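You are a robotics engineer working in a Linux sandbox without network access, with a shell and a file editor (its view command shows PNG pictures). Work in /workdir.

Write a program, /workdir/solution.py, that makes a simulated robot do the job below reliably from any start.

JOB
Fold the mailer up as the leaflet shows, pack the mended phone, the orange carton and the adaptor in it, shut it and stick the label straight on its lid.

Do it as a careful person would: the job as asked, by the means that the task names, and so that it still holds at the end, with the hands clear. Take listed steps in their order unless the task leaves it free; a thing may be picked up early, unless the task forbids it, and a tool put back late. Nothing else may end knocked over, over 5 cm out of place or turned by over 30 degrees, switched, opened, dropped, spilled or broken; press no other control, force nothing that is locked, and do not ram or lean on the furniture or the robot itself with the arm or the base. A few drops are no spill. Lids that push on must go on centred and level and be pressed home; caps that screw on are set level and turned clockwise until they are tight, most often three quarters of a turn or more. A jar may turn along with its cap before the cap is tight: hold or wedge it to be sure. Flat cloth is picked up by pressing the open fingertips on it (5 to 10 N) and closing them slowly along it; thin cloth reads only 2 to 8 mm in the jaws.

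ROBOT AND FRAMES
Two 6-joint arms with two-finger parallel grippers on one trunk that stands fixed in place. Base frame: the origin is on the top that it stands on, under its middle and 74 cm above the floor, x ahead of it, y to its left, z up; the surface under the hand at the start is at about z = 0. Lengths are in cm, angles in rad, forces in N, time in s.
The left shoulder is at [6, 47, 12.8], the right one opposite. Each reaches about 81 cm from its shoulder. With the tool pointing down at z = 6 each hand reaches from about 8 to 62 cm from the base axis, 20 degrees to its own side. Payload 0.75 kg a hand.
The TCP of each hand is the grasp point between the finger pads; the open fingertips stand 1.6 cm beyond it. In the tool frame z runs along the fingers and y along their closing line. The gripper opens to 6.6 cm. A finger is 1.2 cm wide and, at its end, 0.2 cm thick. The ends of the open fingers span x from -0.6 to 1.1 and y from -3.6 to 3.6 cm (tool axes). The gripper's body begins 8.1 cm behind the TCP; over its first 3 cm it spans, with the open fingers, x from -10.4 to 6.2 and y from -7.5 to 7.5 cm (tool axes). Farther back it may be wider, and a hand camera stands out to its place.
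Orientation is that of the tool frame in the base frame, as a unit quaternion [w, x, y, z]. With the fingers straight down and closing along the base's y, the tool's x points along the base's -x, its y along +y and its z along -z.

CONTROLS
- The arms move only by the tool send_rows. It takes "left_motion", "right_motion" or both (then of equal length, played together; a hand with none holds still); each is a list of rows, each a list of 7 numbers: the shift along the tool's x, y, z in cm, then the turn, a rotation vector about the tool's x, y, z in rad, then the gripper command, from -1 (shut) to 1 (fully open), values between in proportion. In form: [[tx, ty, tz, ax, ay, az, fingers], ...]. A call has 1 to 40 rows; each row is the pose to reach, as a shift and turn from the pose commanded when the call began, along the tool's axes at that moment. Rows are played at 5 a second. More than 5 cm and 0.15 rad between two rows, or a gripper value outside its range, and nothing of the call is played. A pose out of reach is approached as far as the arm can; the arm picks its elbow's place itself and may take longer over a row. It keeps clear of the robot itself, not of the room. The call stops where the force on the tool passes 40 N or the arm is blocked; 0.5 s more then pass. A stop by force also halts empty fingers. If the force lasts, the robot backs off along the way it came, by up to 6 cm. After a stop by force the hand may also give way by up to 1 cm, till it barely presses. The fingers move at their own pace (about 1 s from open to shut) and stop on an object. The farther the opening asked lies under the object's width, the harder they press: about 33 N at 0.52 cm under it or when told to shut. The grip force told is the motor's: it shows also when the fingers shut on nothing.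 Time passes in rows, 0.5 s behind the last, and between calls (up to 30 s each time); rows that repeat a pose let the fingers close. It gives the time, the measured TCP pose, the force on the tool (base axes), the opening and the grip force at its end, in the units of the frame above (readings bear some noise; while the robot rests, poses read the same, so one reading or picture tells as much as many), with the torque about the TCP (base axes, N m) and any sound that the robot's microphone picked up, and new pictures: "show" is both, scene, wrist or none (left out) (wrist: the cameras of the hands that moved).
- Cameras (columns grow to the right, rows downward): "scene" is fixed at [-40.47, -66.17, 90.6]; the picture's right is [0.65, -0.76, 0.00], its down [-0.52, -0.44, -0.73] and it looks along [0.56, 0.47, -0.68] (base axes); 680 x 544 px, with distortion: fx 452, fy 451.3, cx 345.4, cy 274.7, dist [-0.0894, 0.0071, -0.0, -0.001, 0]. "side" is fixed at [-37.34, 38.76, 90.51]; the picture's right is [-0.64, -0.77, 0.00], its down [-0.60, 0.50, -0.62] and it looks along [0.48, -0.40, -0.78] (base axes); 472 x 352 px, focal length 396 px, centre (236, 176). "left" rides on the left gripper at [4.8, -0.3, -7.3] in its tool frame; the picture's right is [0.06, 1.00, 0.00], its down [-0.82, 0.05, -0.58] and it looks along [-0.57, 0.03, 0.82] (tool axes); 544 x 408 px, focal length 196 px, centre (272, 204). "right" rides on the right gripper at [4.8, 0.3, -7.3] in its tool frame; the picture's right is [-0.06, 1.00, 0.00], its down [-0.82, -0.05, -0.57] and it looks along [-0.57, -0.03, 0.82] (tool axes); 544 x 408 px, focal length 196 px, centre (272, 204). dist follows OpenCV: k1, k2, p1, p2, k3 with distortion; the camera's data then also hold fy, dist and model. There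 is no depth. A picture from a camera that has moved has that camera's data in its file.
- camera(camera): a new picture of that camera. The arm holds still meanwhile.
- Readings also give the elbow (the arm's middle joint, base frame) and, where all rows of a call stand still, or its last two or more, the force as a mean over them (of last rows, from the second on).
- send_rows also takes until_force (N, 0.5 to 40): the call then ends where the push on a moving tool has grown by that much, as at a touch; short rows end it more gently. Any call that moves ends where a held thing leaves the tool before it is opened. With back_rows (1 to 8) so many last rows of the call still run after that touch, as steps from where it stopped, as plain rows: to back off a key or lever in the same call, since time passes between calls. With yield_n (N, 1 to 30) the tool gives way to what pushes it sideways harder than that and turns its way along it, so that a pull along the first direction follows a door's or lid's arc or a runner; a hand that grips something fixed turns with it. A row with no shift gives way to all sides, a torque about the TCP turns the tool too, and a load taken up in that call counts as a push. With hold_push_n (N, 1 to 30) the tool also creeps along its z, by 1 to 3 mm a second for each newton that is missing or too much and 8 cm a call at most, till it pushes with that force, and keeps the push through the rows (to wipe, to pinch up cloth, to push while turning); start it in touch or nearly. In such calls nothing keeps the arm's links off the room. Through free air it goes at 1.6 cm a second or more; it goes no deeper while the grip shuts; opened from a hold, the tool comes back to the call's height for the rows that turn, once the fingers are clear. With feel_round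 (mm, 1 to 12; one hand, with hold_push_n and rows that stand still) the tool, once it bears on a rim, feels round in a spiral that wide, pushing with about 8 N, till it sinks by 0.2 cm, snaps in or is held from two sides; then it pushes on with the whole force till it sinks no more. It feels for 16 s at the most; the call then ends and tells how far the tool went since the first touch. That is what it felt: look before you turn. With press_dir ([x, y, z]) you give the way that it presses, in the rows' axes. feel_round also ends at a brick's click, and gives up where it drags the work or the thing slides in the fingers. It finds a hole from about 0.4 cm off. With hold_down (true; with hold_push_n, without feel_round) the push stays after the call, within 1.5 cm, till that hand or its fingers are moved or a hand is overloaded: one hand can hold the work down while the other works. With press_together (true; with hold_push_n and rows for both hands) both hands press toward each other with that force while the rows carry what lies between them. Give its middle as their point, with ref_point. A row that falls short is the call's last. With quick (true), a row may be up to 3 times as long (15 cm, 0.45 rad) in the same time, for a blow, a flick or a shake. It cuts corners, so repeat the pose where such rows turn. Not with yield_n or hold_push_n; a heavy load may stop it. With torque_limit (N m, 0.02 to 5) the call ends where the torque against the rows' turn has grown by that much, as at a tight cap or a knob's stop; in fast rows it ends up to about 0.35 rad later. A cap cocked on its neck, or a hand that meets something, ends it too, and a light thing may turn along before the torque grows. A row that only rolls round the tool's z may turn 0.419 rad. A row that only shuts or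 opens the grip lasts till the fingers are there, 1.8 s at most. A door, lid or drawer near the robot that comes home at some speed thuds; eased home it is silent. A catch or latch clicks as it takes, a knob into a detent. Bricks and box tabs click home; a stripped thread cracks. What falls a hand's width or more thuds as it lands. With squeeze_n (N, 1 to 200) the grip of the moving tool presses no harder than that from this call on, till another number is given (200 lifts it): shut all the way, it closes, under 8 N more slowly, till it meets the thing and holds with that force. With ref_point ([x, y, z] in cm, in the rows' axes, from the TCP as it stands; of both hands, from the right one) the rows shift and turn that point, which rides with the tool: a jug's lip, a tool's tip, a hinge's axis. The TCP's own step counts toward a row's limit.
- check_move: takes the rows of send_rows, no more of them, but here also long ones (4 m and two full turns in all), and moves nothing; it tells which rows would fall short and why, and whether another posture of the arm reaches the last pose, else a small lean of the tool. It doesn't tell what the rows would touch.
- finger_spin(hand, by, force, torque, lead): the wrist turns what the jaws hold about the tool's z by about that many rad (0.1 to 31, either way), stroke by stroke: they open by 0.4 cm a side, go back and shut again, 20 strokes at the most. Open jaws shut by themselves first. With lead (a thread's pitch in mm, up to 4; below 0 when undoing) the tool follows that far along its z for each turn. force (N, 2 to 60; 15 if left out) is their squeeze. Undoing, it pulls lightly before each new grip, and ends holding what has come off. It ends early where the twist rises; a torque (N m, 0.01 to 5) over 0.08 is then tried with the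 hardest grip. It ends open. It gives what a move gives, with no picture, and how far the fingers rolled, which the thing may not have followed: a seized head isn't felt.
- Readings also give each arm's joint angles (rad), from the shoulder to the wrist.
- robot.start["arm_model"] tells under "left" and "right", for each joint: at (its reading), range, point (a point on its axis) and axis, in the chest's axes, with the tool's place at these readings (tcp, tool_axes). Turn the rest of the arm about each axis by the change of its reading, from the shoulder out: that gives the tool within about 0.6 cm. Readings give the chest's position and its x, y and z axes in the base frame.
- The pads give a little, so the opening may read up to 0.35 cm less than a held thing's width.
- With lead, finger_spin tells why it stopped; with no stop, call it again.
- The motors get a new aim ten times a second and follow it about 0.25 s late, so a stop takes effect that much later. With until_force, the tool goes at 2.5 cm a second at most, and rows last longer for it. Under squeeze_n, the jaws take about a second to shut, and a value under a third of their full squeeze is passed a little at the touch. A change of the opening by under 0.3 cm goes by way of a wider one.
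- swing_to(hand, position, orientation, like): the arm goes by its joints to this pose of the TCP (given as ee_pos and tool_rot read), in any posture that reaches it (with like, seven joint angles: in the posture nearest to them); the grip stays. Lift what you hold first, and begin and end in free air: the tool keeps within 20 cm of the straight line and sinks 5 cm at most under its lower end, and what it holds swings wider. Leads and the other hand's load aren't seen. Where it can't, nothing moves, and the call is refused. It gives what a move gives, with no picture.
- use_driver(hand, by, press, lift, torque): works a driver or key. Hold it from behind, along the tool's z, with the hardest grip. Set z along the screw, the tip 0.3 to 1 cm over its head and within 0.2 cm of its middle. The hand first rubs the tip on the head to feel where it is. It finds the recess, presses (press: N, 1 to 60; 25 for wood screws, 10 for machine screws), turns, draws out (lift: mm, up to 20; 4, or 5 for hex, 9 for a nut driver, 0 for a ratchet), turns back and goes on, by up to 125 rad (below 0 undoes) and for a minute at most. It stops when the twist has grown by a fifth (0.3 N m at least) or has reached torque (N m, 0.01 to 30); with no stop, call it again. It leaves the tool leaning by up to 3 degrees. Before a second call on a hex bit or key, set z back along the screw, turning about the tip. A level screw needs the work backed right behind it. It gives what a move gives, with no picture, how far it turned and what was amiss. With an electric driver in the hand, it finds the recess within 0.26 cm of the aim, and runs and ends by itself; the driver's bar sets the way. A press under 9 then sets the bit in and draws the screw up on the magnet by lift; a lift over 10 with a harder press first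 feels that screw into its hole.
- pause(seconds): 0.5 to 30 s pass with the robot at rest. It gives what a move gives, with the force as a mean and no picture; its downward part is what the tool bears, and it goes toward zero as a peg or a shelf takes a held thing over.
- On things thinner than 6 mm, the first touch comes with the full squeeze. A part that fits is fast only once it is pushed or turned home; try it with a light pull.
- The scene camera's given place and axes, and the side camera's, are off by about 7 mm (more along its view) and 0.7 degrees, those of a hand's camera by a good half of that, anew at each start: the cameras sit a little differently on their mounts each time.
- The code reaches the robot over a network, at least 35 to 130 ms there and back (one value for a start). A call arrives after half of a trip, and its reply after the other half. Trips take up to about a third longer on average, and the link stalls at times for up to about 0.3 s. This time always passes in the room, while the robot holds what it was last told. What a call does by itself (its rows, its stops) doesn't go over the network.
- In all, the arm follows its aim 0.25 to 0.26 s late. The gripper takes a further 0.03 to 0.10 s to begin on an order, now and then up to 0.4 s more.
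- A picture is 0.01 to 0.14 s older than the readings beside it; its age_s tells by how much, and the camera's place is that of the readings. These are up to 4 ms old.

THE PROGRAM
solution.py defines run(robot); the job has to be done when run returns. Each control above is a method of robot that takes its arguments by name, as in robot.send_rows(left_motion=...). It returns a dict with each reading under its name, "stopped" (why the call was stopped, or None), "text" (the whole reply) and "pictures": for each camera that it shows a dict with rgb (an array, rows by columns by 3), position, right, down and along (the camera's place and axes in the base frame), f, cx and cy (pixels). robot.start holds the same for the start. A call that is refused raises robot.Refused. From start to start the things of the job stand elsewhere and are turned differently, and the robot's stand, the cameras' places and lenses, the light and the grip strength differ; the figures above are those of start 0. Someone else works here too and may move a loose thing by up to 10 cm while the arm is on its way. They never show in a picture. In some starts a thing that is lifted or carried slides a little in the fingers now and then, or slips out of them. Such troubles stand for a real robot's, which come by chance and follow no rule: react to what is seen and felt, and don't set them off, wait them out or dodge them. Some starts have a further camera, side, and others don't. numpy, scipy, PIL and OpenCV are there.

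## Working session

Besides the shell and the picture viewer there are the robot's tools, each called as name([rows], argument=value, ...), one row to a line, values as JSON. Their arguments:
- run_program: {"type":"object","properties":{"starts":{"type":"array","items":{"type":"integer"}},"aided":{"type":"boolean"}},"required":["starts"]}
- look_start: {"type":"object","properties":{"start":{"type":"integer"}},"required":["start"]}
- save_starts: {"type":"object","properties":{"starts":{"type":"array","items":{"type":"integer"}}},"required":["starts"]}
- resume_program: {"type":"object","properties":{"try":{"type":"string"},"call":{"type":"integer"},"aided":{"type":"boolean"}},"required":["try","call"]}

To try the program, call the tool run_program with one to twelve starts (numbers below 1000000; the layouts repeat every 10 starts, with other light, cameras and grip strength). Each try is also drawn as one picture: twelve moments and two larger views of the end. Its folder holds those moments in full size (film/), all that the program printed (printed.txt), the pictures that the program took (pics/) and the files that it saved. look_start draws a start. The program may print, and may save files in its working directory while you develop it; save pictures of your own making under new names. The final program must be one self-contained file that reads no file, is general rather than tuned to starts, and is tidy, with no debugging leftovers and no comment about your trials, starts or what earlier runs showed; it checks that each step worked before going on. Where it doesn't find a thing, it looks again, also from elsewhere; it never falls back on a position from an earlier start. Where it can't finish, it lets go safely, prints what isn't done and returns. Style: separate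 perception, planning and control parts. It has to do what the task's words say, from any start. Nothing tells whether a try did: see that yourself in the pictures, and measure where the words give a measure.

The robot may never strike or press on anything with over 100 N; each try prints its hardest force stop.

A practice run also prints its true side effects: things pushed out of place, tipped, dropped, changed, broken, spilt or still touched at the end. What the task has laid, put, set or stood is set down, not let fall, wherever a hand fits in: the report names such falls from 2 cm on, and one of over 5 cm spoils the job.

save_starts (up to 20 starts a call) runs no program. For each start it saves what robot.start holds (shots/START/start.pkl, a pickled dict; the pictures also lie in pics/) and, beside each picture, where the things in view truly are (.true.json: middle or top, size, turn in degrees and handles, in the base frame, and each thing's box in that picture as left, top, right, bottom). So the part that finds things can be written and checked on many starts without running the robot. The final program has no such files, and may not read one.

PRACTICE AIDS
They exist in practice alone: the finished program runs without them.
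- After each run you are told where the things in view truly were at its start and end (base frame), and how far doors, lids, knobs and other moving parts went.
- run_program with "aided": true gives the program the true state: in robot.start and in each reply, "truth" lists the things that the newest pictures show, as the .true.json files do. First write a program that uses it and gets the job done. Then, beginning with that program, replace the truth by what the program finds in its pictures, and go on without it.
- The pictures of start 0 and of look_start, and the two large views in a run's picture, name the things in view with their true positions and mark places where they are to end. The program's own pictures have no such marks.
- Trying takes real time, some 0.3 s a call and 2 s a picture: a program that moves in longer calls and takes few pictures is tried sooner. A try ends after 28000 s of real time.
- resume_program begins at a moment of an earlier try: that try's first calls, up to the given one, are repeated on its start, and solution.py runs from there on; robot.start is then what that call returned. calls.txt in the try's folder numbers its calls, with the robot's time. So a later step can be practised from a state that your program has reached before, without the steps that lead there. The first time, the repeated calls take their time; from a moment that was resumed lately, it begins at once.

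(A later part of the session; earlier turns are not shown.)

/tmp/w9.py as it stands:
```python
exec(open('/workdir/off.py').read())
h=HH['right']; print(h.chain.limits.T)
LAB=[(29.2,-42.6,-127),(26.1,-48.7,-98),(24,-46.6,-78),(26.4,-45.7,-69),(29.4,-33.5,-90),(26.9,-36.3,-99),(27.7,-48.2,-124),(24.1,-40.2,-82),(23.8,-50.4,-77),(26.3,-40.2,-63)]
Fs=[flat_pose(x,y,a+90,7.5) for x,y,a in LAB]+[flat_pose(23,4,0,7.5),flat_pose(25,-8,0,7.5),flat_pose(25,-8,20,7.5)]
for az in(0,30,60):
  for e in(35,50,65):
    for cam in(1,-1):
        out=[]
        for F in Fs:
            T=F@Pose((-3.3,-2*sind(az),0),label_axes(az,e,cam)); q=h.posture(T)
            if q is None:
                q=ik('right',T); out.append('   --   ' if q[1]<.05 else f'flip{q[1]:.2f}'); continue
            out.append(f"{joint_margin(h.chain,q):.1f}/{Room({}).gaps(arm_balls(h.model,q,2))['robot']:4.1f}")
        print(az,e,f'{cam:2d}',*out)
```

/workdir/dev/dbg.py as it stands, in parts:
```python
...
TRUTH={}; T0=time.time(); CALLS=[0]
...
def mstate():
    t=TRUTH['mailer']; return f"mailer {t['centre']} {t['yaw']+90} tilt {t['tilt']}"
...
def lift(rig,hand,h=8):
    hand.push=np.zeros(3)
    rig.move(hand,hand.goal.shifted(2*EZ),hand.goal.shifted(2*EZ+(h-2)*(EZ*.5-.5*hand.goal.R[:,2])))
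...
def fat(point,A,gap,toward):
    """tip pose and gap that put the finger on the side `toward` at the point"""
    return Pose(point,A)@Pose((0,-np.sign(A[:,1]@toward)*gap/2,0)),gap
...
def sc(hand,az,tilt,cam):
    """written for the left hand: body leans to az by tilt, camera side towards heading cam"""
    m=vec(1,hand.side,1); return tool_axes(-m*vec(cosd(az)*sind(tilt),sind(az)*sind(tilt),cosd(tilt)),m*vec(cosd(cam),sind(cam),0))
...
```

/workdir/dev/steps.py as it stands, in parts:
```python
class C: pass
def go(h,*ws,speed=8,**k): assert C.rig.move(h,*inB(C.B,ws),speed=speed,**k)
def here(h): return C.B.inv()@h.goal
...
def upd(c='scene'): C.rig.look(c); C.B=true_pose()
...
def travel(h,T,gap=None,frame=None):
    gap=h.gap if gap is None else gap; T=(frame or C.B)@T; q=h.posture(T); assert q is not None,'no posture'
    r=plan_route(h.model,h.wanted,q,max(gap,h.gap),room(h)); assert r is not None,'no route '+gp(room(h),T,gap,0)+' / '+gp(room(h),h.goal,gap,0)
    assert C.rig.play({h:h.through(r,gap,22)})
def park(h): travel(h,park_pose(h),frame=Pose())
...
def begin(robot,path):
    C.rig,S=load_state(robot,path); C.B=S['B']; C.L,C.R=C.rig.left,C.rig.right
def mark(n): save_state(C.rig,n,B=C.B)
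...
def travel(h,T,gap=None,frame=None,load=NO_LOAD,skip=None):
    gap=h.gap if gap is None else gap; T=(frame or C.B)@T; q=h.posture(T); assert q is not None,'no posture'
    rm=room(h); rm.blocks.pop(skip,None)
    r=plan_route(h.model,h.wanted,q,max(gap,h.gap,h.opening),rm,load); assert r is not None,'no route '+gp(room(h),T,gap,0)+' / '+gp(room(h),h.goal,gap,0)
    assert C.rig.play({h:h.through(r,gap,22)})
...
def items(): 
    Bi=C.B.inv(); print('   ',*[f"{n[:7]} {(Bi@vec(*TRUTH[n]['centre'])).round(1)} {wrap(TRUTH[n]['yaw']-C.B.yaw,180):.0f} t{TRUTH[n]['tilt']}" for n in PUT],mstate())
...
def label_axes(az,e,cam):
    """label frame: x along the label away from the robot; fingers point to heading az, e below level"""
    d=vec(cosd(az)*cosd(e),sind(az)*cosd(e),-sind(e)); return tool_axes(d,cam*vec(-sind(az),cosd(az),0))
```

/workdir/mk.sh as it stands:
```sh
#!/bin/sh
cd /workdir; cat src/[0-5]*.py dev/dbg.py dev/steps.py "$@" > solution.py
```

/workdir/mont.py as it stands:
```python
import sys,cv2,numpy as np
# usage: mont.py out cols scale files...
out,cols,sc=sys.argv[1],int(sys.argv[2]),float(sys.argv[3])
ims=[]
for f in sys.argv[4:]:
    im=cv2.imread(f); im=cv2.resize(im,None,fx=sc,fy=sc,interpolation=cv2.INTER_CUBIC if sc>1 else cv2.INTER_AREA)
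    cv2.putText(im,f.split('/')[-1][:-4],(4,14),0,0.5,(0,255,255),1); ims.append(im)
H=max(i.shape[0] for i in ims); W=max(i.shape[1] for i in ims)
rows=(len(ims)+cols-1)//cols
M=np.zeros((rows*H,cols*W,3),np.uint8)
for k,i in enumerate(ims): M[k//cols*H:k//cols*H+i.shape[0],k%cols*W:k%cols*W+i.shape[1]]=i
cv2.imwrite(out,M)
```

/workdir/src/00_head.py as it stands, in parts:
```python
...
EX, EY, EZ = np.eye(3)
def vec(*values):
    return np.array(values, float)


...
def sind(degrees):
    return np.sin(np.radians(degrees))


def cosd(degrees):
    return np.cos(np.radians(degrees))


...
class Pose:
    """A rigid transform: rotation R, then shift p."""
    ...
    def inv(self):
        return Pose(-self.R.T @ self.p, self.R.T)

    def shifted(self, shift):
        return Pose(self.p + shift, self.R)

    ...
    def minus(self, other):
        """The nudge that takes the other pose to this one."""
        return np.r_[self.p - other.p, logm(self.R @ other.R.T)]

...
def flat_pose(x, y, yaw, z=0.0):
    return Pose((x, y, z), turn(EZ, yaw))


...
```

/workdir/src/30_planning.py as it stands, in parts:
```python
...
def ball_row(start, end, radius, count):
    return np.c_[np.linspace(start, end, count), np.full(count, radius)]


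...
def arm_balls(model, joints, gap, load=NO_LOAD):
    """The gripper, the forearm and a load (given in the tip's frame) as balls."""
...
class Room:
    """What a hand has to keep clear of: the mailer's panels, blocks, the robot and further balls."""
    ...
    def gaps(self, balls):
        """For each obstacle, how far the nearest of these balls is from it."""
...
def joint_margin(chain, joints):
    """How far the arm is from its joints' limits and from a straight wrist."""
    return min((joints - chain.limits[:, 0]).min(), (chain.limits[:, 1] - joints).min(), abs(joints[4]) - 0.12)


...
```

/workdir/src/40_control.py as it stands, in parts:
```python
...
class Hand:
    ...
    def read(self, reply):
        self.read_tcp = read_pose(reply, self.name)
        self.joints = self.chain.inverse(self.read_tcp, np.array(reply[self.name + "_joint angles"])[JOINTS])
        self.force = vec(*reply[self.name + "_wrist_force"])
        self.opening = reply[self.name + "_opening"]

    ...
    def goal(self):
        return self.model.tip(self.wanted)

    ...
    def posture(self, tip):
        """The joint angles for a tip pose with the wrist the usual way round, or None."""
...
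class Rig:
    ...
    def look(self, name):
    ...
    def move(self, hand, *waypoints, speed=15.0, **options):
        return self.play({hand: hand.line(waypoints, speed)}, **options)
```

```bash
cd /workdir && sed -i 's/for az in(0,30,60):/for az in(-110,-90,-65,90,110):/; s/for e in(35,50,65):/for e in(25,40,55):/' /tmp/w9.py && cat >> /tmp/w9.py <<'EOF'
for e in (80,90,100):
    for cam in(1,-1):
        out=[]
        for F in Fs:
            T=F@Pose((-2.8,0,.3),label_axes(0,e,cam)); q=h.posture(T)
            out.append('   --   ' if q is None else f"{joint_margin(h.chain,q):.1f}/{Room({}).gaps(arm_balls(h.model,q,2))['robot']:4.1f}")
        print(0,e,f'{cam:2d}',*out)
EOF
python3 /tmp/w9.py
```

```text
[[-3.05 -1.82  0.03 -3.05 -1.83 -3.05]
 [ 3.05  1.22  3.11  3.05  2.2   3.05]]
-110 25  1 0.2/12.0 0.5/ 6.2 0.5/ 3.5 0.6/ 5.0 0.2/14.2 0.3/11.1 0.3/ 9.1 0.4/ 5.8 0.6/ 2.0 0.5/ 6.9    --       --       --   
-110 25 -1 0.2/12.0 0.5/ 6.2 0.5/ 3.5 0.6/ 5.0 0.2/14.2 0.3/11.1 0.3/ 9.1 0.4/ 5.8 0.6/ 2.1 0.5/ 6.9    --       --       --   
-110 40  1 0.4/11.7 0.6/ 6.1 0.7/ 3.6 0.7/ 3.9 0.4/13.9 0.4/10.8 0.5/ 8.8 0.6/ 5.6 0.5/ 1.1 0.7/ 6.9    --       --       --   
-110 40 -1 0.4/11.7 0.6/ 6.1 0.7/ 3.6 0.7/ 4.5 0.4/13.9 0.4/10.8 0.5/ 8.8 0.6/ 5.6 0.6/ 1.4 0.7/ 7.0    --       --       --   
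-110 55  1 0.6/11.4 0.7/ 5.9 0.6/ 3.0 0.6/ 2.9 0.6/13.7 0.6/10.6 0.7/ 8.6 0.7/ 5.4 0.5/ 0.3 0.7/ 5.5    --    0.1/14.2 0.2/10.7
-110 55 -1 0.6/11.4 0.8/ 5.9 0.6/ 2.9 0.6/ 3.8 0.6/13.7 0.6/10.6 0.7/ 8.6 0.7/ 5.4 0.5/ 0.8 0.7/ 6.1    --    0.1/14.9 0.2/12.6
-90 25  1 0.3/12.1 0.6/ 5.9 0.6/ 1.4 0.5/ 0.2 0.3/14.3 0.3/11.2 0.4/ 9.2 0.5/ 5.8 0.4/-2.6 0.6/ 3.5    --       --       --   
-90 25 -1 0.3/12.1 0.6/ 5.9 0.6/ 1.6 0.5/ 1.8 0.3/14.3 0.3/11.2 0.4/ 9.2 0.5/ 5.8 0.4/-1.4 0.6/ 4.4    --       --       --   
-90 40  1 0.4/11.8 0.7/ 5.2 0.5/ 0.5 0.5/-0.2 0.5/14.1 0.5/11.0 0.5/ 9.0 0.6/ 5.8 0.4/-2.8 0.6/ 2.7    --       --    0.1/ 6.5
-90 40 -1 0.4/11.8 0.7/ 5.6 0.5/ 1.0 0.5/ 1.4 0.5/14.1 0.5/11.0 0.5/ 9.0 0.6/ 5.8 0.4/-1.7 0.6/ 4.0    --       --    0.1/ 9.8
-90 55  1 0.6/11.6 0.7/ 4.0 0.5/-0.1 0.5/-0.2 0.7/13.9 0.7/10.8 0.7/ 8.8 0.7/ 5.7 0.4/-2.6 0.6/ 2.2    --    0.2/11.2 0.4/ 8.5
-90 55 -1 0.6/11.6 0.7/ 4.7 0.5/ 0.5 0.5/ 1.4 0.7/13.9 0.7/10.8 0.7/ 8.8 0.7/ 5.7 0.4/-1.4 0.6/ 3.7    --    0.2/12.9 0.3/11.2
-65 25  1 0.4/12.0 0.5/ 0.1 0.4/-4.7 0.3/-6.3 0.5/12.7 0.5/11.2 0.5/ 9.0 0.6/ 2.7 0.2/-8.6 0.4/-3.1    --       --    0.2/ 2.9
-65 25 -1 0.4/12.0 0.5/ 1.9 0.4/-2.9 0.3/-2.3 0.5/13.1 0.5/11.2 0.5/ 9.0 0.6/ 3.5 0.2/-5.3 0.4/ 0.2    --       --    0.2/ 4.6
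-65 40  1 0.6/11.8 0.5/-0.2 0.4/-4.7 0.3/-5.4 0.7/11.8 0.6/10.9 0.7/ 8.3 0.6/ 1.9 0.2/-7.1 0.4/-2.8    --    0.1/ 6.5 0.4/ 5.9
-65 40 -1 0.6/11.8 0.5/ 1.6 0.4/-2.8 0.3/-1.7 0.7/13.1 0.6/11.0 0.7/ 8.9 0.6/ 3.0 0.3/-4.4 0.4/ 0.5    --    0.1/ 9.7 0.4/ 5.5
-65 55  1 0.7/11.7 0.5/-0.2 0.4/-3.6 0.3/-3.1 0.7/10.6 0.8/ 9.5 0.8/ 7.0 0.6/ 1.4 0.3/-4.3 0.4/-1.6    --    0.4/ 8.6 0.6/ 7.9
-65 55 -1 0.7/11.7 0.5/ 1.7 0.4/-2.0 0.4/-0.3 0.8/12.4 0.8/10.5 0.8/ 8.0 0.6/ 2.6 0.3/-2.6 0.5/ 1.2    --    0.4/10.9 0.6/ 7.6
90 25  1 0.2/-0.9 0.6/ 4.7 0.5/ 4.4 0.5/ 7.2 0.5/ 4.7 0.4/ 0.7 0.4/-0.0 0.6/ 2.1 0.5/ 5.4 0.5/ 7.6 0.5/10.9 0.6/10.0 0.8/14.0
90 25 -1 0.2/-6.4 0.6/ 4.5 0.5/ 4.4 0.5/ 7.2 0.5/ 0.4 0.4/-4.0 0.4/-3.5 0.6/ 1.2 0.5/ 5.4 0.5/ 7.6 0.4/ 9.9 0.6/ 9.8 0.8/12.9
90 40  1 0.3/ 0.3 0.7/ 4.2 0.6/ 4.4 0.6/ 7.1 0.5/ 5.3 0.4/ 1.3 0.4/ 0.2 0.5/ 1.5 0.6/ 5.2 0.7/ 7.6 0.2/11.2 0.4/12.6 0.7/15.2
90 40 -1 0.3/-4.1 0.6/ 3.5 0.6/ 4.4 0.6/ 7.1 0.5/ 1.0 0.4/-3.1 0.4/-3.1 0.5/ 0.5 0.6/ 5.2 0.7/ 7.4 0.1/10.3 0.4/12.4 0.4/14.8
90 55  1 0.4/ 1.3 0.6/ 3.5 0.7/ 4.3 0.8/ 6.9 0.6/ 6.2 0.4/ 2.5 0.4/ 1.1 0.5/ 1.2 0.7/ 5.0 0.7/ 6.8 0.4/11.6 0.4/15.4 0.7/16.7
90 55 -1 0.1/-0.9 0.6/ 2.6 0.7/ 4.3 0.8/ 6.9 0.3/ 2.4 0.3/-1.0 0.4/-1.8 0.5/ 0.1 0.7/ 5.0 0.7/ 6.0 0.4/10.4 0.4/15.3    --   
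110 25  1 0.4/ 1.9 0.5/ 6.0 0.4/ 4.5 0.4/ 7.1 0.7/ 7.6 0.6/ 3.7 0.6/ 3.3 0.6/ 4.6 0.4/ 5.3 0.4/ 7.6 0.7/14.2 0.8/14.0 0.9/17.4
110 25 -1 0.4/-2.2 0.5/ 6.0 0.4/ 4.5 0.4/ 7.1 0.7/ 5.4 0.6/ 1.1 0.6/ 1.6 0.6/ 4.6 0.4/ 5.3 0.4/ 7.6 0.7/14.5 0.8/13.4 0.7/15.8
110 40  1 0.5/ 2.2 0.6/ 5.9 0.6/ 4.3 0.5/ 6.9 0.7/ 7.9 0.6/ 3.6 0.6/ 2.9 0.7/ 4.6 0.5/ 5.0 0.6/ 7.4 0.6/14.0 0.7/15.3 1.0/17.7
110 40 -1 0.4/-1.7 0.6/ 5.9 0.6/ 4.3 0.5/ 6.9 0.7/ 5.1 0.6/ 0.9 0.6/ 1.1 0.7/ 4.6 0.5/ 5.0 0.6/ 7.4 0.1/14.3 0.4/15.1 0.5/17.0
110 55  1 0.5/ 3.1 0.7/ 5.7 0.7/ 4.1 0.7/ 6.7 0.7/ 7.9 0.6/ 3.8 0.6/ 2.8 0.6/ 3.7 0.7/ 4.8 0.7/ 7.3 0.6/13.7 0.7/16.8 0.9/18.1
110 55 -1 0.4/-0.3 0.7/ 5.7 0.7/ 4.1 0.7/ 6.7 0.6/ 5.1 0.5/ 1.2 0.6/ 1.0 0.6/ 3.3 0.7/ 4.8 0.7/ 7.3 0.3/13.8    --    0.2/18.0
0 80  1 0.3/ 5.1 0.5/ 0.3 0.4/-1.5 0.5/ 0.8 0.7/ 8.1 0.6/ 5.7 0.5/ 3.5 0.5/-0.2 0.5/-0.6 0.5/ 1.3 0.1/10.7 0.2/13.0 0.5/14.7
0 80 -1 0.6/ 7.1 0.5/ 0.3 0.4/-1.3 0.5/ 1.0 0.7/ 7.7 0.6/ 5.3 0.6/ 3.1 0.5/-0.3 0.5/-0.3 0.5/ 1.4 0.6/10.6 1.0/13.2 0.9/15.0
0 90  1 0.6/ 6.9 0.6/ 2.5 0.5/ 0.7 0.6/ 2.9 0.8/ 9.7 0.7/ 7.1 0.6/ 5.1 0.6/ 1.9 0.5/ 1.3 0.6/ 3.5 0.2/12.8 0.3/15.1 0.7/16.3
0 90 -1 0.7/ 8.2 0.6/ 2.5 0.5/ 0.8 0.6/ 3.0 0.8/ 9.4 0.7/ 6.8 0.6/ 4.8 0.6/ 1.8 0.5/ 1.5 0.6/ 3.6 0.5/12.8 0.9/15.3 1.0/16.6
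0 100  1 0.7/ 8.6 0.7/ 4.7 0.6/ 2.8 0.7/ 4.9 0.9/11.5 0.8/ 8.7 0.7/ 6.8 0.7/ 4.0 0.6/ 3.1 0.7/ 5.7 0.3/14.3 0.4/17.2 0.8/17.6
0 100 -1 0.8/ 9.4 0.7/ 4.7 0.6/ 2.9 0.7/ 5.1 0.9/11.3 0.8/ 8.4 0.7/ 6.5 0.7/ 3.9 0.6/ 3.4 0.7/ 5.8 0.5/14.3 0.9/17.2 0.8/17.7
```

```bash
cd /workdir && cat >> dev/steps.py <<'EOF'
def lab(h,t,name=None):
    v=C.rig.look(h.name); T=TRUTH['label']; Fi=C.F.inv(); e=(Fi@h.tip).minus(Fi@h.goal)
    print(t,'err',e[:3].round(1),'F',(Fi.R@h.force).round(0),'w',h.opening,{k:v for k,v in T.items() if k not in('name','box')})
EOF
cat > dev/e41.py <<'EOF'
def run(robot):
    begin(robot,'071_start2/state_a.pkl'); L,R=C.L,C.R; h=R; rig=C.rig
    upd(); park(L)
    t=TRUTH['label']; C.F=F=flat_pose(*t['centre'][:2],t['yaw']+90,7.5)
    def P(x,z,e=78,g=6.6): T,g=fat(vec(x,0,z),label_axes(0,e,-1),g,-EX); return F@T,g
    travel(h,*P(-5.2,4),Pose()); lab(h,'above')
    assert rig.move(h,P(-5.2,-.9),speed=4); lab(h,'down')
    for x,z in((-4.6,-.9),(-4.2,-.5),(-3.8,.2),(-3.2,.7),(-2.6,1)):
        assert rig.move(h,P(x,z),speed=3); lab(h,f'{x} {z}')
    mark('a')
    assert rig.move(h,P(-2.6,1,78,3),P(-2.6,1,78,1),P(-2.6,1,78,0),P(-2.6,1,78,0),speed=3); lab(h,'pinch')
    for x,z in((-2,3),(-1,5),(1,7),(2,10)):
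        assert rig.move(h,P(x,z,78,0),speed=3); lab(h,f'{x} {z}')
    rig.look('scene'); mark('b')
EOF
./mk.sh dev/e41.py
```

```text
(no output)
```

resume_program(try="071_start2", call=417, aided=true)

```text
start 2: the program ran to its end; ended at 663 s after 27 calls; force stops 0; side effects: send label is still touched; picture: runs/072_start2/film.png
truly, at the start (base frame, cm): mailer middle [19.9, -4.8, 0.2], turned -102.0 degrees; mended phone middle [6.2, 21.9, 0.8], turned -108.0 degrees; mailer inside top [20.3, -4.9, 0.3], turned -102.0 degrees; orange carton middle [6.2, 33.3, 0.8], turned -110.0 degrees; adaptor middle [27.7, 23.9, 1.1], turned -108.0 degrees; label middle [24.0, -46.6, 7.5], turned -78.0 degrees; mailer lid middle [38.7, -8.9, 0.2], turned to -0.0 degrees (shut 90.0, open 0.0); mailer back wall middle [29.4, -6.9, 0.2], turned to -0.0 degrees (shut 90.0, open 0.0); mailer right lid wing middle [36.2, -20.5, 0.2], turned to 0.0 degrees (shut 90.0, open 0.0); mailer right back ear middle [26.6, -19.3, 0.2], turned to 0.0 degrees (shut 90.0, open 0.0); mailer tuck flap middle [47.7, -10.9, 0.2], turned to -0.0 degrees (shut 90.0, open 0.0); mailer left lid wing middle [41.3, 2.6, 0.2], turned to 0.0 degrees (shut 90.0, open 0.0); mailer left inner wall middle [24.6, 16.3, 0.2], turned to 0.0 degrees (shut 90.0, open 0.0); mailer right outer wall middle [17.0, -18.4, 0.2], turned to 0.0 degrees (shut 90.0, open 0.0); mailer left back ear middle [32.0, 5.6, 0.2], turned to 0.0 degrees (shut 90.0, open 0.0); mailer left wall top middle [23.7, 12.5, 0.2], turned to 0.0 degrees (shut 90.0, open 0.0)
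truly, at the end (base frame, cm): mailer middle [23.2, 4.1, 0.2], turned -89.0 degrees; mended phone middle [26.7, 5.7, 1.1], turned -179.0 degrees; mailer inside top [23.6, 4.1, 0.3], turned -89.0 degrees; orange carton middle [21.6, 8.3, 1.1], turned -179.0 degrees; adaptor middle [21.8, 0.3, 1.4], turned -179.0 degrees; label middle [26.9, -46.0, 13.9], turned -78.0 degrees; label feeder middle [27.7, -45.8, 3.8], turned -78.0 degrees; mailer left wall top middle [23.0, 14.1, 7.3], turned to 80.6 degrees (shut 90.0, open 0.0); leaflet middle [50.4, -53.4, 13.3], turned -84.0 degrees; mailer left lid wing middle [23.1, 13.2, 4.4], turned to 92.2 degrees (shut 90.0, open 0.0); mailer left inner wall middle [23.0, 13.8, 3.9], turned to 98.8 degrees (shut 90.0, open 0.0); mailer lid middle [23.2, 4.1, 7.0], turned to 91.1 degrees (shut 90.0, open 0.0); mailer back wall middle [29.2, 4.2, 3.7], turned to 91.1 degrees (shut 90.0, open 0.0); mailer tuck flap middle [17.3, 4.0, 3.6], turned to 88.4 degrees (shut 90.0, open 0.0); mailer front wall middle [16.6, 4.0, 3.7], turned to 84.0 degrees (shut 90.0, open 0.0); brown tape roll middle [54.5, 40.0, 2.4], turned -90.0 degrees
truly, parts that move: mailer lid turns from 90 (shut) to 0 (open) degrees: -0 at the start, -3.4 to 91.1 on the way, 91.1 at the end; mailer back wall turns from 90 (shut) to 0 (open) degrees: -0 at the start, -0 to 91.1 on the way, 91.1 at the end; mailer right lid wing turns from 90 (shut) to 0 (open) degrees: 0 at the start, 0 to 89.5 on the way, 89.5 at the end; mailer right back ear turns from 90 (shut) to 0 (open) degrees: 0 at the start, 0 to 0 on the way, 0 at the end; mailer tuck flap turns from 90 (shut) to 0 (open) degrees: -0 at the start, -0 to 121 on the way, 88.4 at the end; mailer left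 lid wing turns from 90 (shut) to 0 (open) degrees: 0 at the start, 0 to 92.2 on the way, 92.2 at the end; mailer left inner wall turns from 90 (shut) to 0 (open) degrees: 0 at the start, 0 to 98.8 on the way, 98.8 at the end; mailer right outer wall turns from 90 (shut) to 0 (open) degrees: 0 at the start, 0 to 89.6 on the way, 89.6 at the end
above err [0.1 0.  0.2] F [ 3. -2.  4.] w 6.59 {'centre': [24.0, -46.6, 7.5], 'size': [6.0, 9.0, 0.0], 'yaw': -78.0, 'tilt': 0, 'foot_top_z': [7.4, 7.6]}
down err [ 0.1 -0.   0.1] F [-1. -1.  5.] w 6.59 {'centre': [24.0, -46.6, 7.5], 'size': [6.0, 9.0, 0.0], 'yaw': -78.0, 'tilt': 0, 'foot_top_z': [7.4, 7.6]}
-4.6 -0.9 err [ 0.1 -0.   0.1] F [-7.  0. -3.] w 6.59 {'centre': [24.0, -46.6, 7.5], 'size': [6.0, 9.0, 0.0], 'yaw': -78.0, 'tilt': 0, 'foot_top_z': [7.4, 7.6]}
-4.2 -0.5 err [ 0. -0. -0.] F [-5.  1. -4.] w 6.59 {'centre': [24.2, -46.5, 8.1], 'size': [6.0, 9.0, 0.0], 'yaw': -78.0, 'tilt': 22, 'foot_top_z': [7.5, 8.7]}
-3.8 0.2 err [ 0.1 -0.1  0. ] F [-5.  2. -6.] w 6.59 {'centre': [24.4, -46.5, 8.5], 'size': [6.0, 9.0, 0.0], 'yaw': -78.0, 'tilt': 38, 'foot_top_z': [7.5, 9.4]}
-3.2 0.7 err [ 0.1 -0.   0.1] F [-5.  0. -6.] w 6.59 {'centre': [24.5, -46.5, 8.7], 'size': [6.0, 9.0, 0.0], 'yaw': -78.0, 'tilt': 49, 'foot_top_z': [7.5, 9.9]}
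-2.6 1 err [0.1 0.  0.1] F [-7.  1. -2.] w 6.59 {'centre': [25.0, -46.3, 9.3], 'size': [6.0, 9.0, 0.0], 'yaw': -78.0, 'tilt': 23, 'foot_top_z': [7.5, 11.0]}
STATE a call 433 clock 654.6 real 91
pinch err [0.8 0.  0.9] F [12. -1. 13.] w 0.1 {'centre': [23.1, -46.8, 10.5], 'size': [6.0, 9.0, 0.0], 'yaw': -78.0, 'tilt': 82, 'foot_top_z': [7.5, 13.5]}
-2 3 err [ 0.1 -0.1  0.1] F [-4.  1. -6.] w 0.02 {'centre': [25.3, -46.5, 9.4], 'size': [6.0, 9.0, 0.0], 'yaw': -78.0, 'tilt': 16, 'foot_top_z': [7.5, 11.3]}
-1 5 err [ 0. -0. -0.] F [-4.  0. -6.] w 0.02 {'centre': [25.9, -46.3, 10.4], 'size': [6.0, 9.0, 0.0], 'yaw': -78.0, 'tilt': 42, 'foot_top_z': [7.5, 13.3]}
1 7 err [ 0.1 -0.1  0. ] F [-5. -0. -6.] w 0.02 {'centre': [27.0, -46.1, 11.4], 'size': [6.0, 9.0, 0.0], 'yaw': -78.0, 'tilt': 71, 'foot_top_z': [7.5, 15.3]}
2 10 err [0.1 0.  0. ] F [-5. -1. -6.] w 0.02 {'centre': [26.9, -46.0, 13.9], 'size': [6.0, 9.0, 0.0], 'yaw': -78.0, 'tilt': 79, 'foot_top_z': [9.5, 18.3]}
STATE b call 444 clock 663.3 real 114
```

```bash
cd /workdir && python3 mont.py pics/a.png 4 .75 $(ls runs/072_start2/pics/*right.png | tail -12)
```

```text
(no output)
```

View /workdir/pics/a.png

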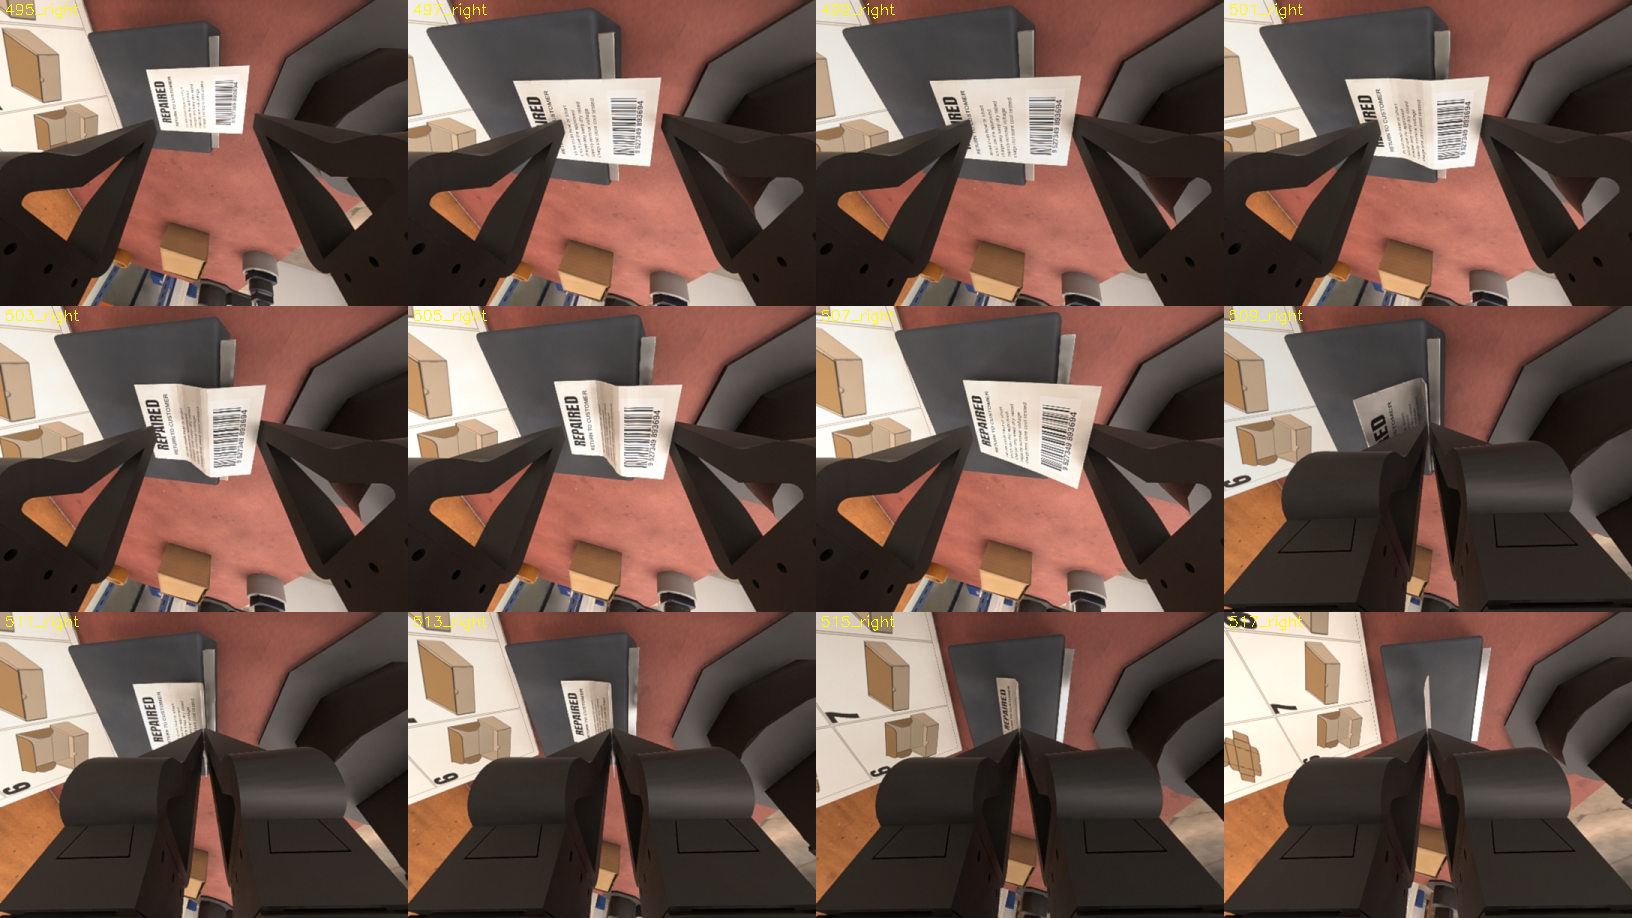

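```bash
cd /workdir && cat > dev/e42.py <<'EOF'
def run(robot):
    begin(robot,'072_start2/state_b.pkl'); L,R=C.L,C.R; h=R; rig=C.rig; C.F=C.B
    def P(u,z,e=42,g=0): return fat(vec(u,0,7.15+z),label_axes(0,e,-1),g,-EZ)
    rig.move(h,h.goal.shifted(5*EZ))
    load=ball_row((0,0,1),(0,0,6),3,4)
    travel(h,*P(-1.6,8),load=load); lab(h,'above')
    AL=sc(L,60,30,150)
    travel(L,Pose((2.5,2,14),AL),0); lab(L,'L')
    for a in (42,36,25,12,5):
        go(h,P(4.4-8.2*cosd(a),8.2*sind(a)),speed=3); lab(h,a)
    go(L,Pose((2.5,0,9),AL)); go(L,Pose((2.5,0,7.4),AL),speed=3); L.push=-8*EZ; go(L,here(L),here(L)); lab(L,'L press')
    mark('a')
    go(h,P(-3.8,.7,42,2),P(-3.8,.7,42,2),speed=3); lab(h,'open')
    for u,z in((-4.6,.7),(-5.6,.9),(-8,2)):
        go(h,P(u,z,42,2),speed=3); lab(h,u)
    go(h,P(-8,8,60,2)); park(h); lab(L,'R gone')
    L.push=-5*EZ; go(L,Pose((-4,0,7.2),AL),speed=3); lab(L,'wiped'); lift(rig,L,8); lab(L,'end'); rig.look('scene'); print(mstate()); mark('b')
EOF
./mk.sh dev/e42.py
```

```text
(no output)
```

resume_program(try="072_start2", call=444, aided=true)

```text
start 2: the program ran to its end; ended at 698 s after 35 calls; force stops 0; side effects: none; picture: runs/073_start2/film.png
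truly, at the start (base frame, cm): mailer middle [19.9, -4.8, 0.2], turned -102.0 degrees; mended phone middle [6.2, 21.9, 0.8], turned -108.0 degrees; mailer inside top [20.3, -4.9, 0.3], turned -102.0 degrees; orange carton middle [6.2, 33.3, 0.8], turned -110.0 degrees; adaptor middle [27.7, 23.9, 1.1], turned -108.0 degrees; label middle [24.0, -46.6, 7.5], turned -78.0 degrees; mailer lid middle [38.7, -8.9, 0.2], turned to -0.0 degrees (shut 90.0, open 0.0); mailer back wall middle [29.4, -6.9, 0.2], turned to -0.0 degrees (shut 90.0, open 0.0); mailer right lid wing middle [36.2, -20.5, 0.2], turned to 0.0 degrees (shut 90.0, open 0.0); mailer right back ear middle [26.6, -19.3, 0.2], turned to 0.0 degrees (shut 90.0, open 0.0); mailer tuck flap middle [47.7, -10.9, 0.2], turned to -0.0 degrees (shut 90.0, open 0.0); mailer left lid wing middle [41.3, 2.6, 0.2], turned to 0.0 degrees (shut 90.0, open 0.0); mailer left inner wall middle [24.6, 16.3, 0.2], turned to 0.0 degrees (shut 90.0, open 0.0); mailer right outer wall middle [17.0, -18.4, 0.2], turned to 0.0 degrees (shut 90.0, open 0.0); mailer left back ear middle [32.0, 5.6, 0.2], turned to 0.0 degrees (shut 90.0, open 0.0); mailer left wall top middle [23.7, 12.5, 0.2], turned to 0.0 degrees (shut 90.0, open 0.0)
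truly, at the end (base frame, cm): label middle [22.3, 4.1, 7.2], turned -88.0 degrees; mailer lid middle [22.4, 4.1, 7.0], turned to 91.1 degrees (shut 90.0, open 0.0); mailer left wall top middle [22.1, 14.2, 7.3], turned to 80.6 degrees (shut 90.0, open 0.0); mailer tuck flap middle [16.4, 4.0, 3.6], turned to 88.4 degrees (shut 90.0, open 0.0); mailer front wall middle [15.8, 4.0, 3.7], turned to 84.0 degrees (shut 90.0, open 0.0); mailer left lid wing middle [22.2, 13.2, 4.4], turned to 92.1 degrees (shut 90.0, open 0.0); mailer left inner wall middle [22.1, 13.8, 3.9], turned to 98.8 degrees (shut 90.0, open 0.0); mailer back wall middle [28.4, 4.3, 3.7], turned to 91.1 degrees (shut 90.0, open 0.0); mailer right wall top middle [22.5, -5.9, 7.3], turned to 85.1 degrees (shut 90.0, open 0.0); mailer left front ear middle [18.4, 14.1, 3.8], turned to 89.5 degrees (shut 90.0, open 0.0); mailer left outer wall middle [22.1, 14.5, 3.7], turned to 89.7 degrees (shut 90.0, open 0.0); mailer right inner wall middle [22.5, -5.5, 3.8], turned to 94.3 degrees (shut 90.0, open 0.0); mailer right front ear middle [18.8, -6.0, 3.8], turned to 89.5 degrees (shut 90.0, open 0.0); mailer right outer wall middle [22.6, -6.2, 3.7], turned to 89.6 degrees (shut 90.0, open 0.0); label feeder middle [27.7, -45.8, 3.8], turned -78.0 degrees; leaflet middle [50.4, -53.4, 13.3], turned -84.0 degrees
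truly, parts that move: mailer lid turns from 90 (shut) to 0 (open) degrees: -0 at the start, -0 to 91.1 on the way, 91.1 at the end; mailer back wall turns from 90 (shut) to 0 (open) degrees: -0 at the start, -0 to 91.1 on the way, 91.1 at the end; mailer right lid wing turns from 90 (shut) to 0 (open) degrees: 0 at the start, 0 to 0 on the way, 0 at the end; mailer right back ear turns from 90 (shut) to 0 (open) degrees: 0 at the start, 0 to 0 on the way, 0 at the end; mailer tuck flap turns from 90 (shut) to 0 (open) degrees: -0 at the start, -0 to 88.4 on the way, 88.4 at the end; mailer left lid wing turns from 90 (shut) to 0 (open) degrees: 0 at the start, 0 to 92.2 on the way, 92.1 at the end; mailer left inner wall turns from 90 (shut) to 0 (open) degrees: 0 at the start, 0 to 98.8 on the way, 98.8 at the end; mailer right outer wall turns from 90 (shut) to 0 (open) degrees: 0 at the start, 0 to 89.6 on the way, 89.6 at the end
above err [-0.4 -0.1  0. ] F [ -1. -16.  -1.] w 0.02 {'centre': [23.9, 4.0, 12.7], 'size': [6.0, 9.0, 0.0], 'yaw': -89.0, 'tilt': 50, 'foot_top_z': [9.3, 16.1]}
L err [ 0.1 -0.2  0.1] F [-3.  6. -1.] w 0.0 {'centre': [24.0, 4.1, 12.8], 'size': [6.0, 9.0, 0.0], 'yaw': -89.0, 'tilt': 48, 'foot_top_z': [9.5, 16.1]}
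42 err [-0.2  0.1 -0.1] F [-0.  3.  5.] w 0.02 {'centre': [24.3, 4.1, 10.4], 'size': [6.0, 9.0, 0.0], 'yaw': -89.0, 'tilt': 43, 'foot_top_z': [7.3, 13.4]}
36 err [ 0.1  0.  -0. ] F [-0.  3.  3.] w 0.02 {'centre': [24.3, 4.1, 10.1], 'size': [6.0, 9.0, 0.0], 'yaw': -89.0, 'tilt': 36, 'foot_top_z': [7.4, 12.8]}
25 err [ 0.   0.1 -0.1] F [-1.  3.  4.] w 0.02 {'centre': [23.8, 4.1, 9.4], 'size': [6.0, 9.0, 0.0], 'yaw': -89.0, 'tilt': 25, 'foot_top_z': [7.3, 11.4]}
12 err [0.3 0.  0.1] F [0. 4. 5.] w 0.02 {'centre': [23.5, 4.1, 8.6], 'size': [6.0, 9.0, 0.0], 'yaw': -89.0, 'tilt': 6, 'foot_top_z': [7.3, 9.8]}
5 err [0.3 0.1 0.4] F [-1.  1.  8.] w 0.02 {'centre': [23.5, 4.1, 8.1], 'size': [6.0, 9.0, 0.0], 'yaw': -89.0, 'tilt': 3, 'foot_top_z': [7.1, 9.1]}
L press err [-0.   0.2 -0.2] F [-0. -4. 14.] w 0.0 {'centre': [23.5, 4.1, 8.1], 'size': [6.0, 9.0, 0.0], 'yaw': -89.0, 'tilt': 2, 'foot_top_z': [7.1, 9.1]}
STATE a call 463 clock 683.0 real 77
open err [0.1 0.1 0.2] F [ 1. -1. -7.] w 1.96 {'centre': [23.4, 4.1, 8.0], 'size': [6.0, 9.0, 0.0], 'yaw': -89.0, 'tilt': 2, 'foot_top_z': [7.1, 8.9]}
-4.6 err [0.  0.2 0. ] F [ 0. -5.  0.] w 1.96 {'centre': [23.1, 4.1, 7.2], 'size': [6.0, 9.0, 0.0], 'yaw': -89.0, 'tilt': 2, 'foot_top_z': [7.0, 7.4]}
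-5.6 err [-0.   0.2  0.1] F [ 2.  0. -6.] w 1.96 {'centre': [23.1, 4.1, 7.2], 'size': [6.0, 9.0, 0.0], 'yaw': -89.0, 'tilt': 2, 'foot_top_z': [7.0, 7.4]}
-8 err [0.1 0.  0.1] F [ 1.  3. -7.] w 1.96 {'centre': [23.1, 4.1, 7.2], 'size': [6.0, 9.0, 0.0], 'yaw': -89.0, 'tilt': 2, 'foot_top_z': [7.0, 7.4]}
R gone err [-0.   0.2 -0.2] F [-1. -2. 15.] w 0.0 {'centre': [23.1, 4.1, 7.2], 'size': [6.0, 9.0, 0.0], 'yaw': -89.0, 'tilt': 2, 'foot_top_z': [7.0, 7.4]}
wiped err [ 2.6  0.9 -0. ] F [11. -4. 14.] w 0.0 {'centre': [22.4, 4.2, 7.2], 'size': [6.0, 9.0, 0.0], 'yaw': -88.0, 'tilt': 2, 'foot_top_z': [7.0, 7.4]}
end err [ 0.  -0.1  0.1] F [ 1. -2. -6.] w 0.0 {'centre': [22.3, 4.1, 7.2], 'size': [6.0, 9.0, 0.0], 'yaw': -88.0, 'tilt': 2, 'foot_top_z': [7.0, 7.4]}
mailer [23.2, 4.1, 0.2] 1.0 tilt 0
STATE b call 479 clock 697.3 real 104
```

```bash
cd /workdir && python3 mont.py pics/a.png 3 1 $(ls runs/073_start2/pics/*right.png | tail -9 | awk 'NR==1||NR==3||NR==5||NR==6||NR==7') $(ls runs/073_start2/pics/*left.png | tail -1)
```

```text
(no output)
```

View /workdir/pics/a.png

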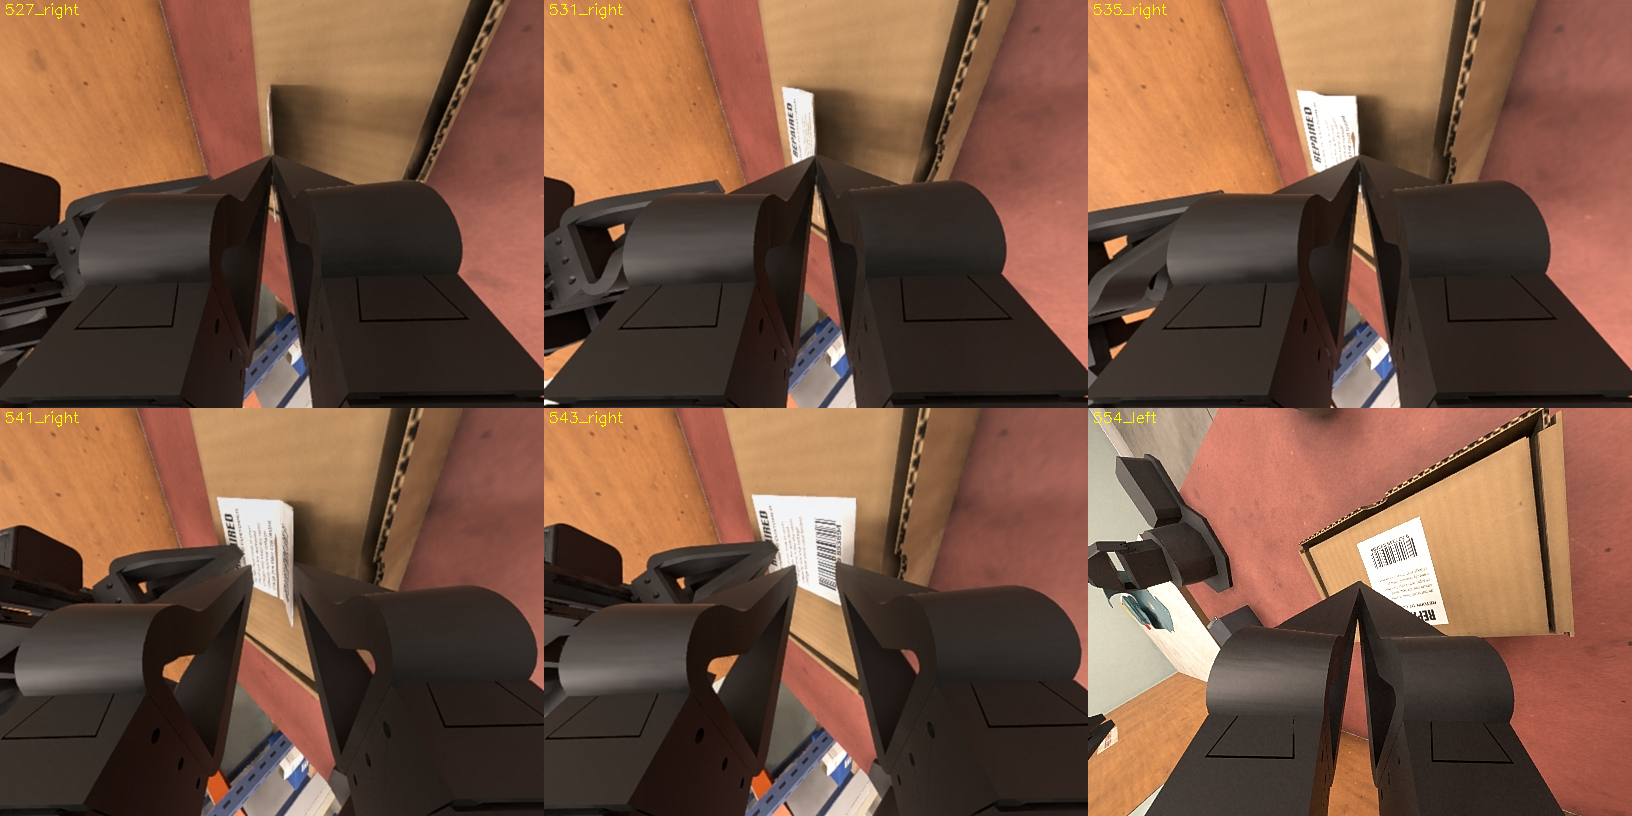

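```bash
cd /workdir
cat > /tmp/v1.py <<'EOF'
exec(open('/workdir/off.py').read())
import json
for s in range(10):
    T={}
    for f in glob.glob(f'/workdir/shots/{s}/pics/*.true.json')+glob.glob(f'/workdir/shots/{s+10}/pics/*.true.json'):
        for t in json.load(open(f))['things']: T[t['name']]=t
    print(s,[(n,T[n]['centre'],T[n].get('yaw'),T[n].get('size')) for n in T if n in('leaflet','brown tape roll')],[(n,pickle.load(open(f'/workdir/shots/{k}/start.pkl','rb'))['pictures'].get(n,{}).get('position')) for k in(s,s+10) for n in('scene','side')])
EOF
python3 /tmp/v1.py; ls runs/043_start2/pics | head -20; cat runs/073_start2/pics/554_left.json; du -sh runs
```

```text
0 [] [('scene', array([-40.47, -66.17,  90.6 ])), ('side', array([-37.34,  38.76,  90.51])), ('scene', array([ -15.05, -100.2 ,   70.51])), ('side', array([-24.61,  61.68,  76.22]))]
1 [] [('scene', array([-37.72,  52.97, 118.89])), ('side', array([ -37.96, -115.47,   95.35])), ('scene', array([-42.52,  43.06,  69.89])), ('side', array([-87.22,  89.07, 108.72]))]
2 [] [('scene', array([ -39.1 , -114.91,  154.24])), ('side', array([-15.39, -72.94,  96.79])), ('scene', array([-46.25,  31.92,  84.05])), ('side', array([-102.65, -176.2 ,  126.26]))]
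3 [] [('scene', array([-41.13,  45.44,  77.99])), ('side', array([-45.04, -69.69,  78.07])), ('scene', array([-21.99,  53.57,  83.72])), ('side', array([-35.69, -75.67,  80.7 ]))]
4 [('brown tape roll', [54.5, 40.0, 2.4], -90.0, [10.3, 10.5, 4.8])] [('scene', array([ -38.09, -109.01,  101.21])), ('side', array([-49.37,  67.52, 107.99])), ('scene', array([ -46.35, -101.23,  159.31])), ('side', array([-30.96,  58.48,  74.03]))]
5 [] [('scene', array([-22.44, -82.12,  78.74])), ('side', array([-34.06,  49.15,  78.68])), ('scene', array([-30.21,  58.94,  70.36])), ('side', array([-33.04, -82.33,  70.42]))]
6 [('brown tape roll', [54.5, 40.0, 2.4], -90.0, [10.3, 10.5, 4.8])] [('scene', array([-24.78, -75.61,  88.47])), ('side', array([-37.06,  59.76,  72.62])), ('scene', array([-44.72, -77.31, 123.96])), ('side', array([-70.73,  65.33, 154.6 ]))]
7 [] [('scene', array([-46.86,  54.43,  67.62])), ('side', array([-21.45, -90.16,  72.58])), ('scene', array([-49.31,  63.82, 114.06])), ('side', array([-25.81, -89.58, 123.5 ]))]
8 [] [('scene', array([-44.  ,  38.98, 128.4 ])), ('side', array([ -6.4 , -71.01, 100.02])), ('scene', array([-42.52, -82.47,  68.3 ])), ('side', array([-52.65,  41.48,  68.26]))]
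9 [] [('scene', array([-22.57,  56.21,  73.7 ])), ('side', array([ -50.62, -106.86,   93.15])), ('scene', array([ -77.92, -132.43,  109.39])), ('side', array([-20.65,  59.65,  70.35]))]
098_scene.json
098_scene.png
101_scene.json
101_scene.png
105_scene.json
105_scene.png
108_right.json
108_right.png
111_right.json
111_right.png
114_scene.json
114_scene.png
117_scene.json
117_scene.png
121_scene.json
121_scene.png
124_scene.json
124_scene.png
126_left.json
126_left.png
{"position": [18.03, 10.94, 23.39], "right": [0.2943, 0.7847, -0.5455], "down": [0.8974, -0.0305, 0.4403], "along": [0.3289, -0.6191, -0.7131], "f": 196.1, "cx": 272.0, "cy": 204.0, "age_s": 0.028}1.1G	runs
```

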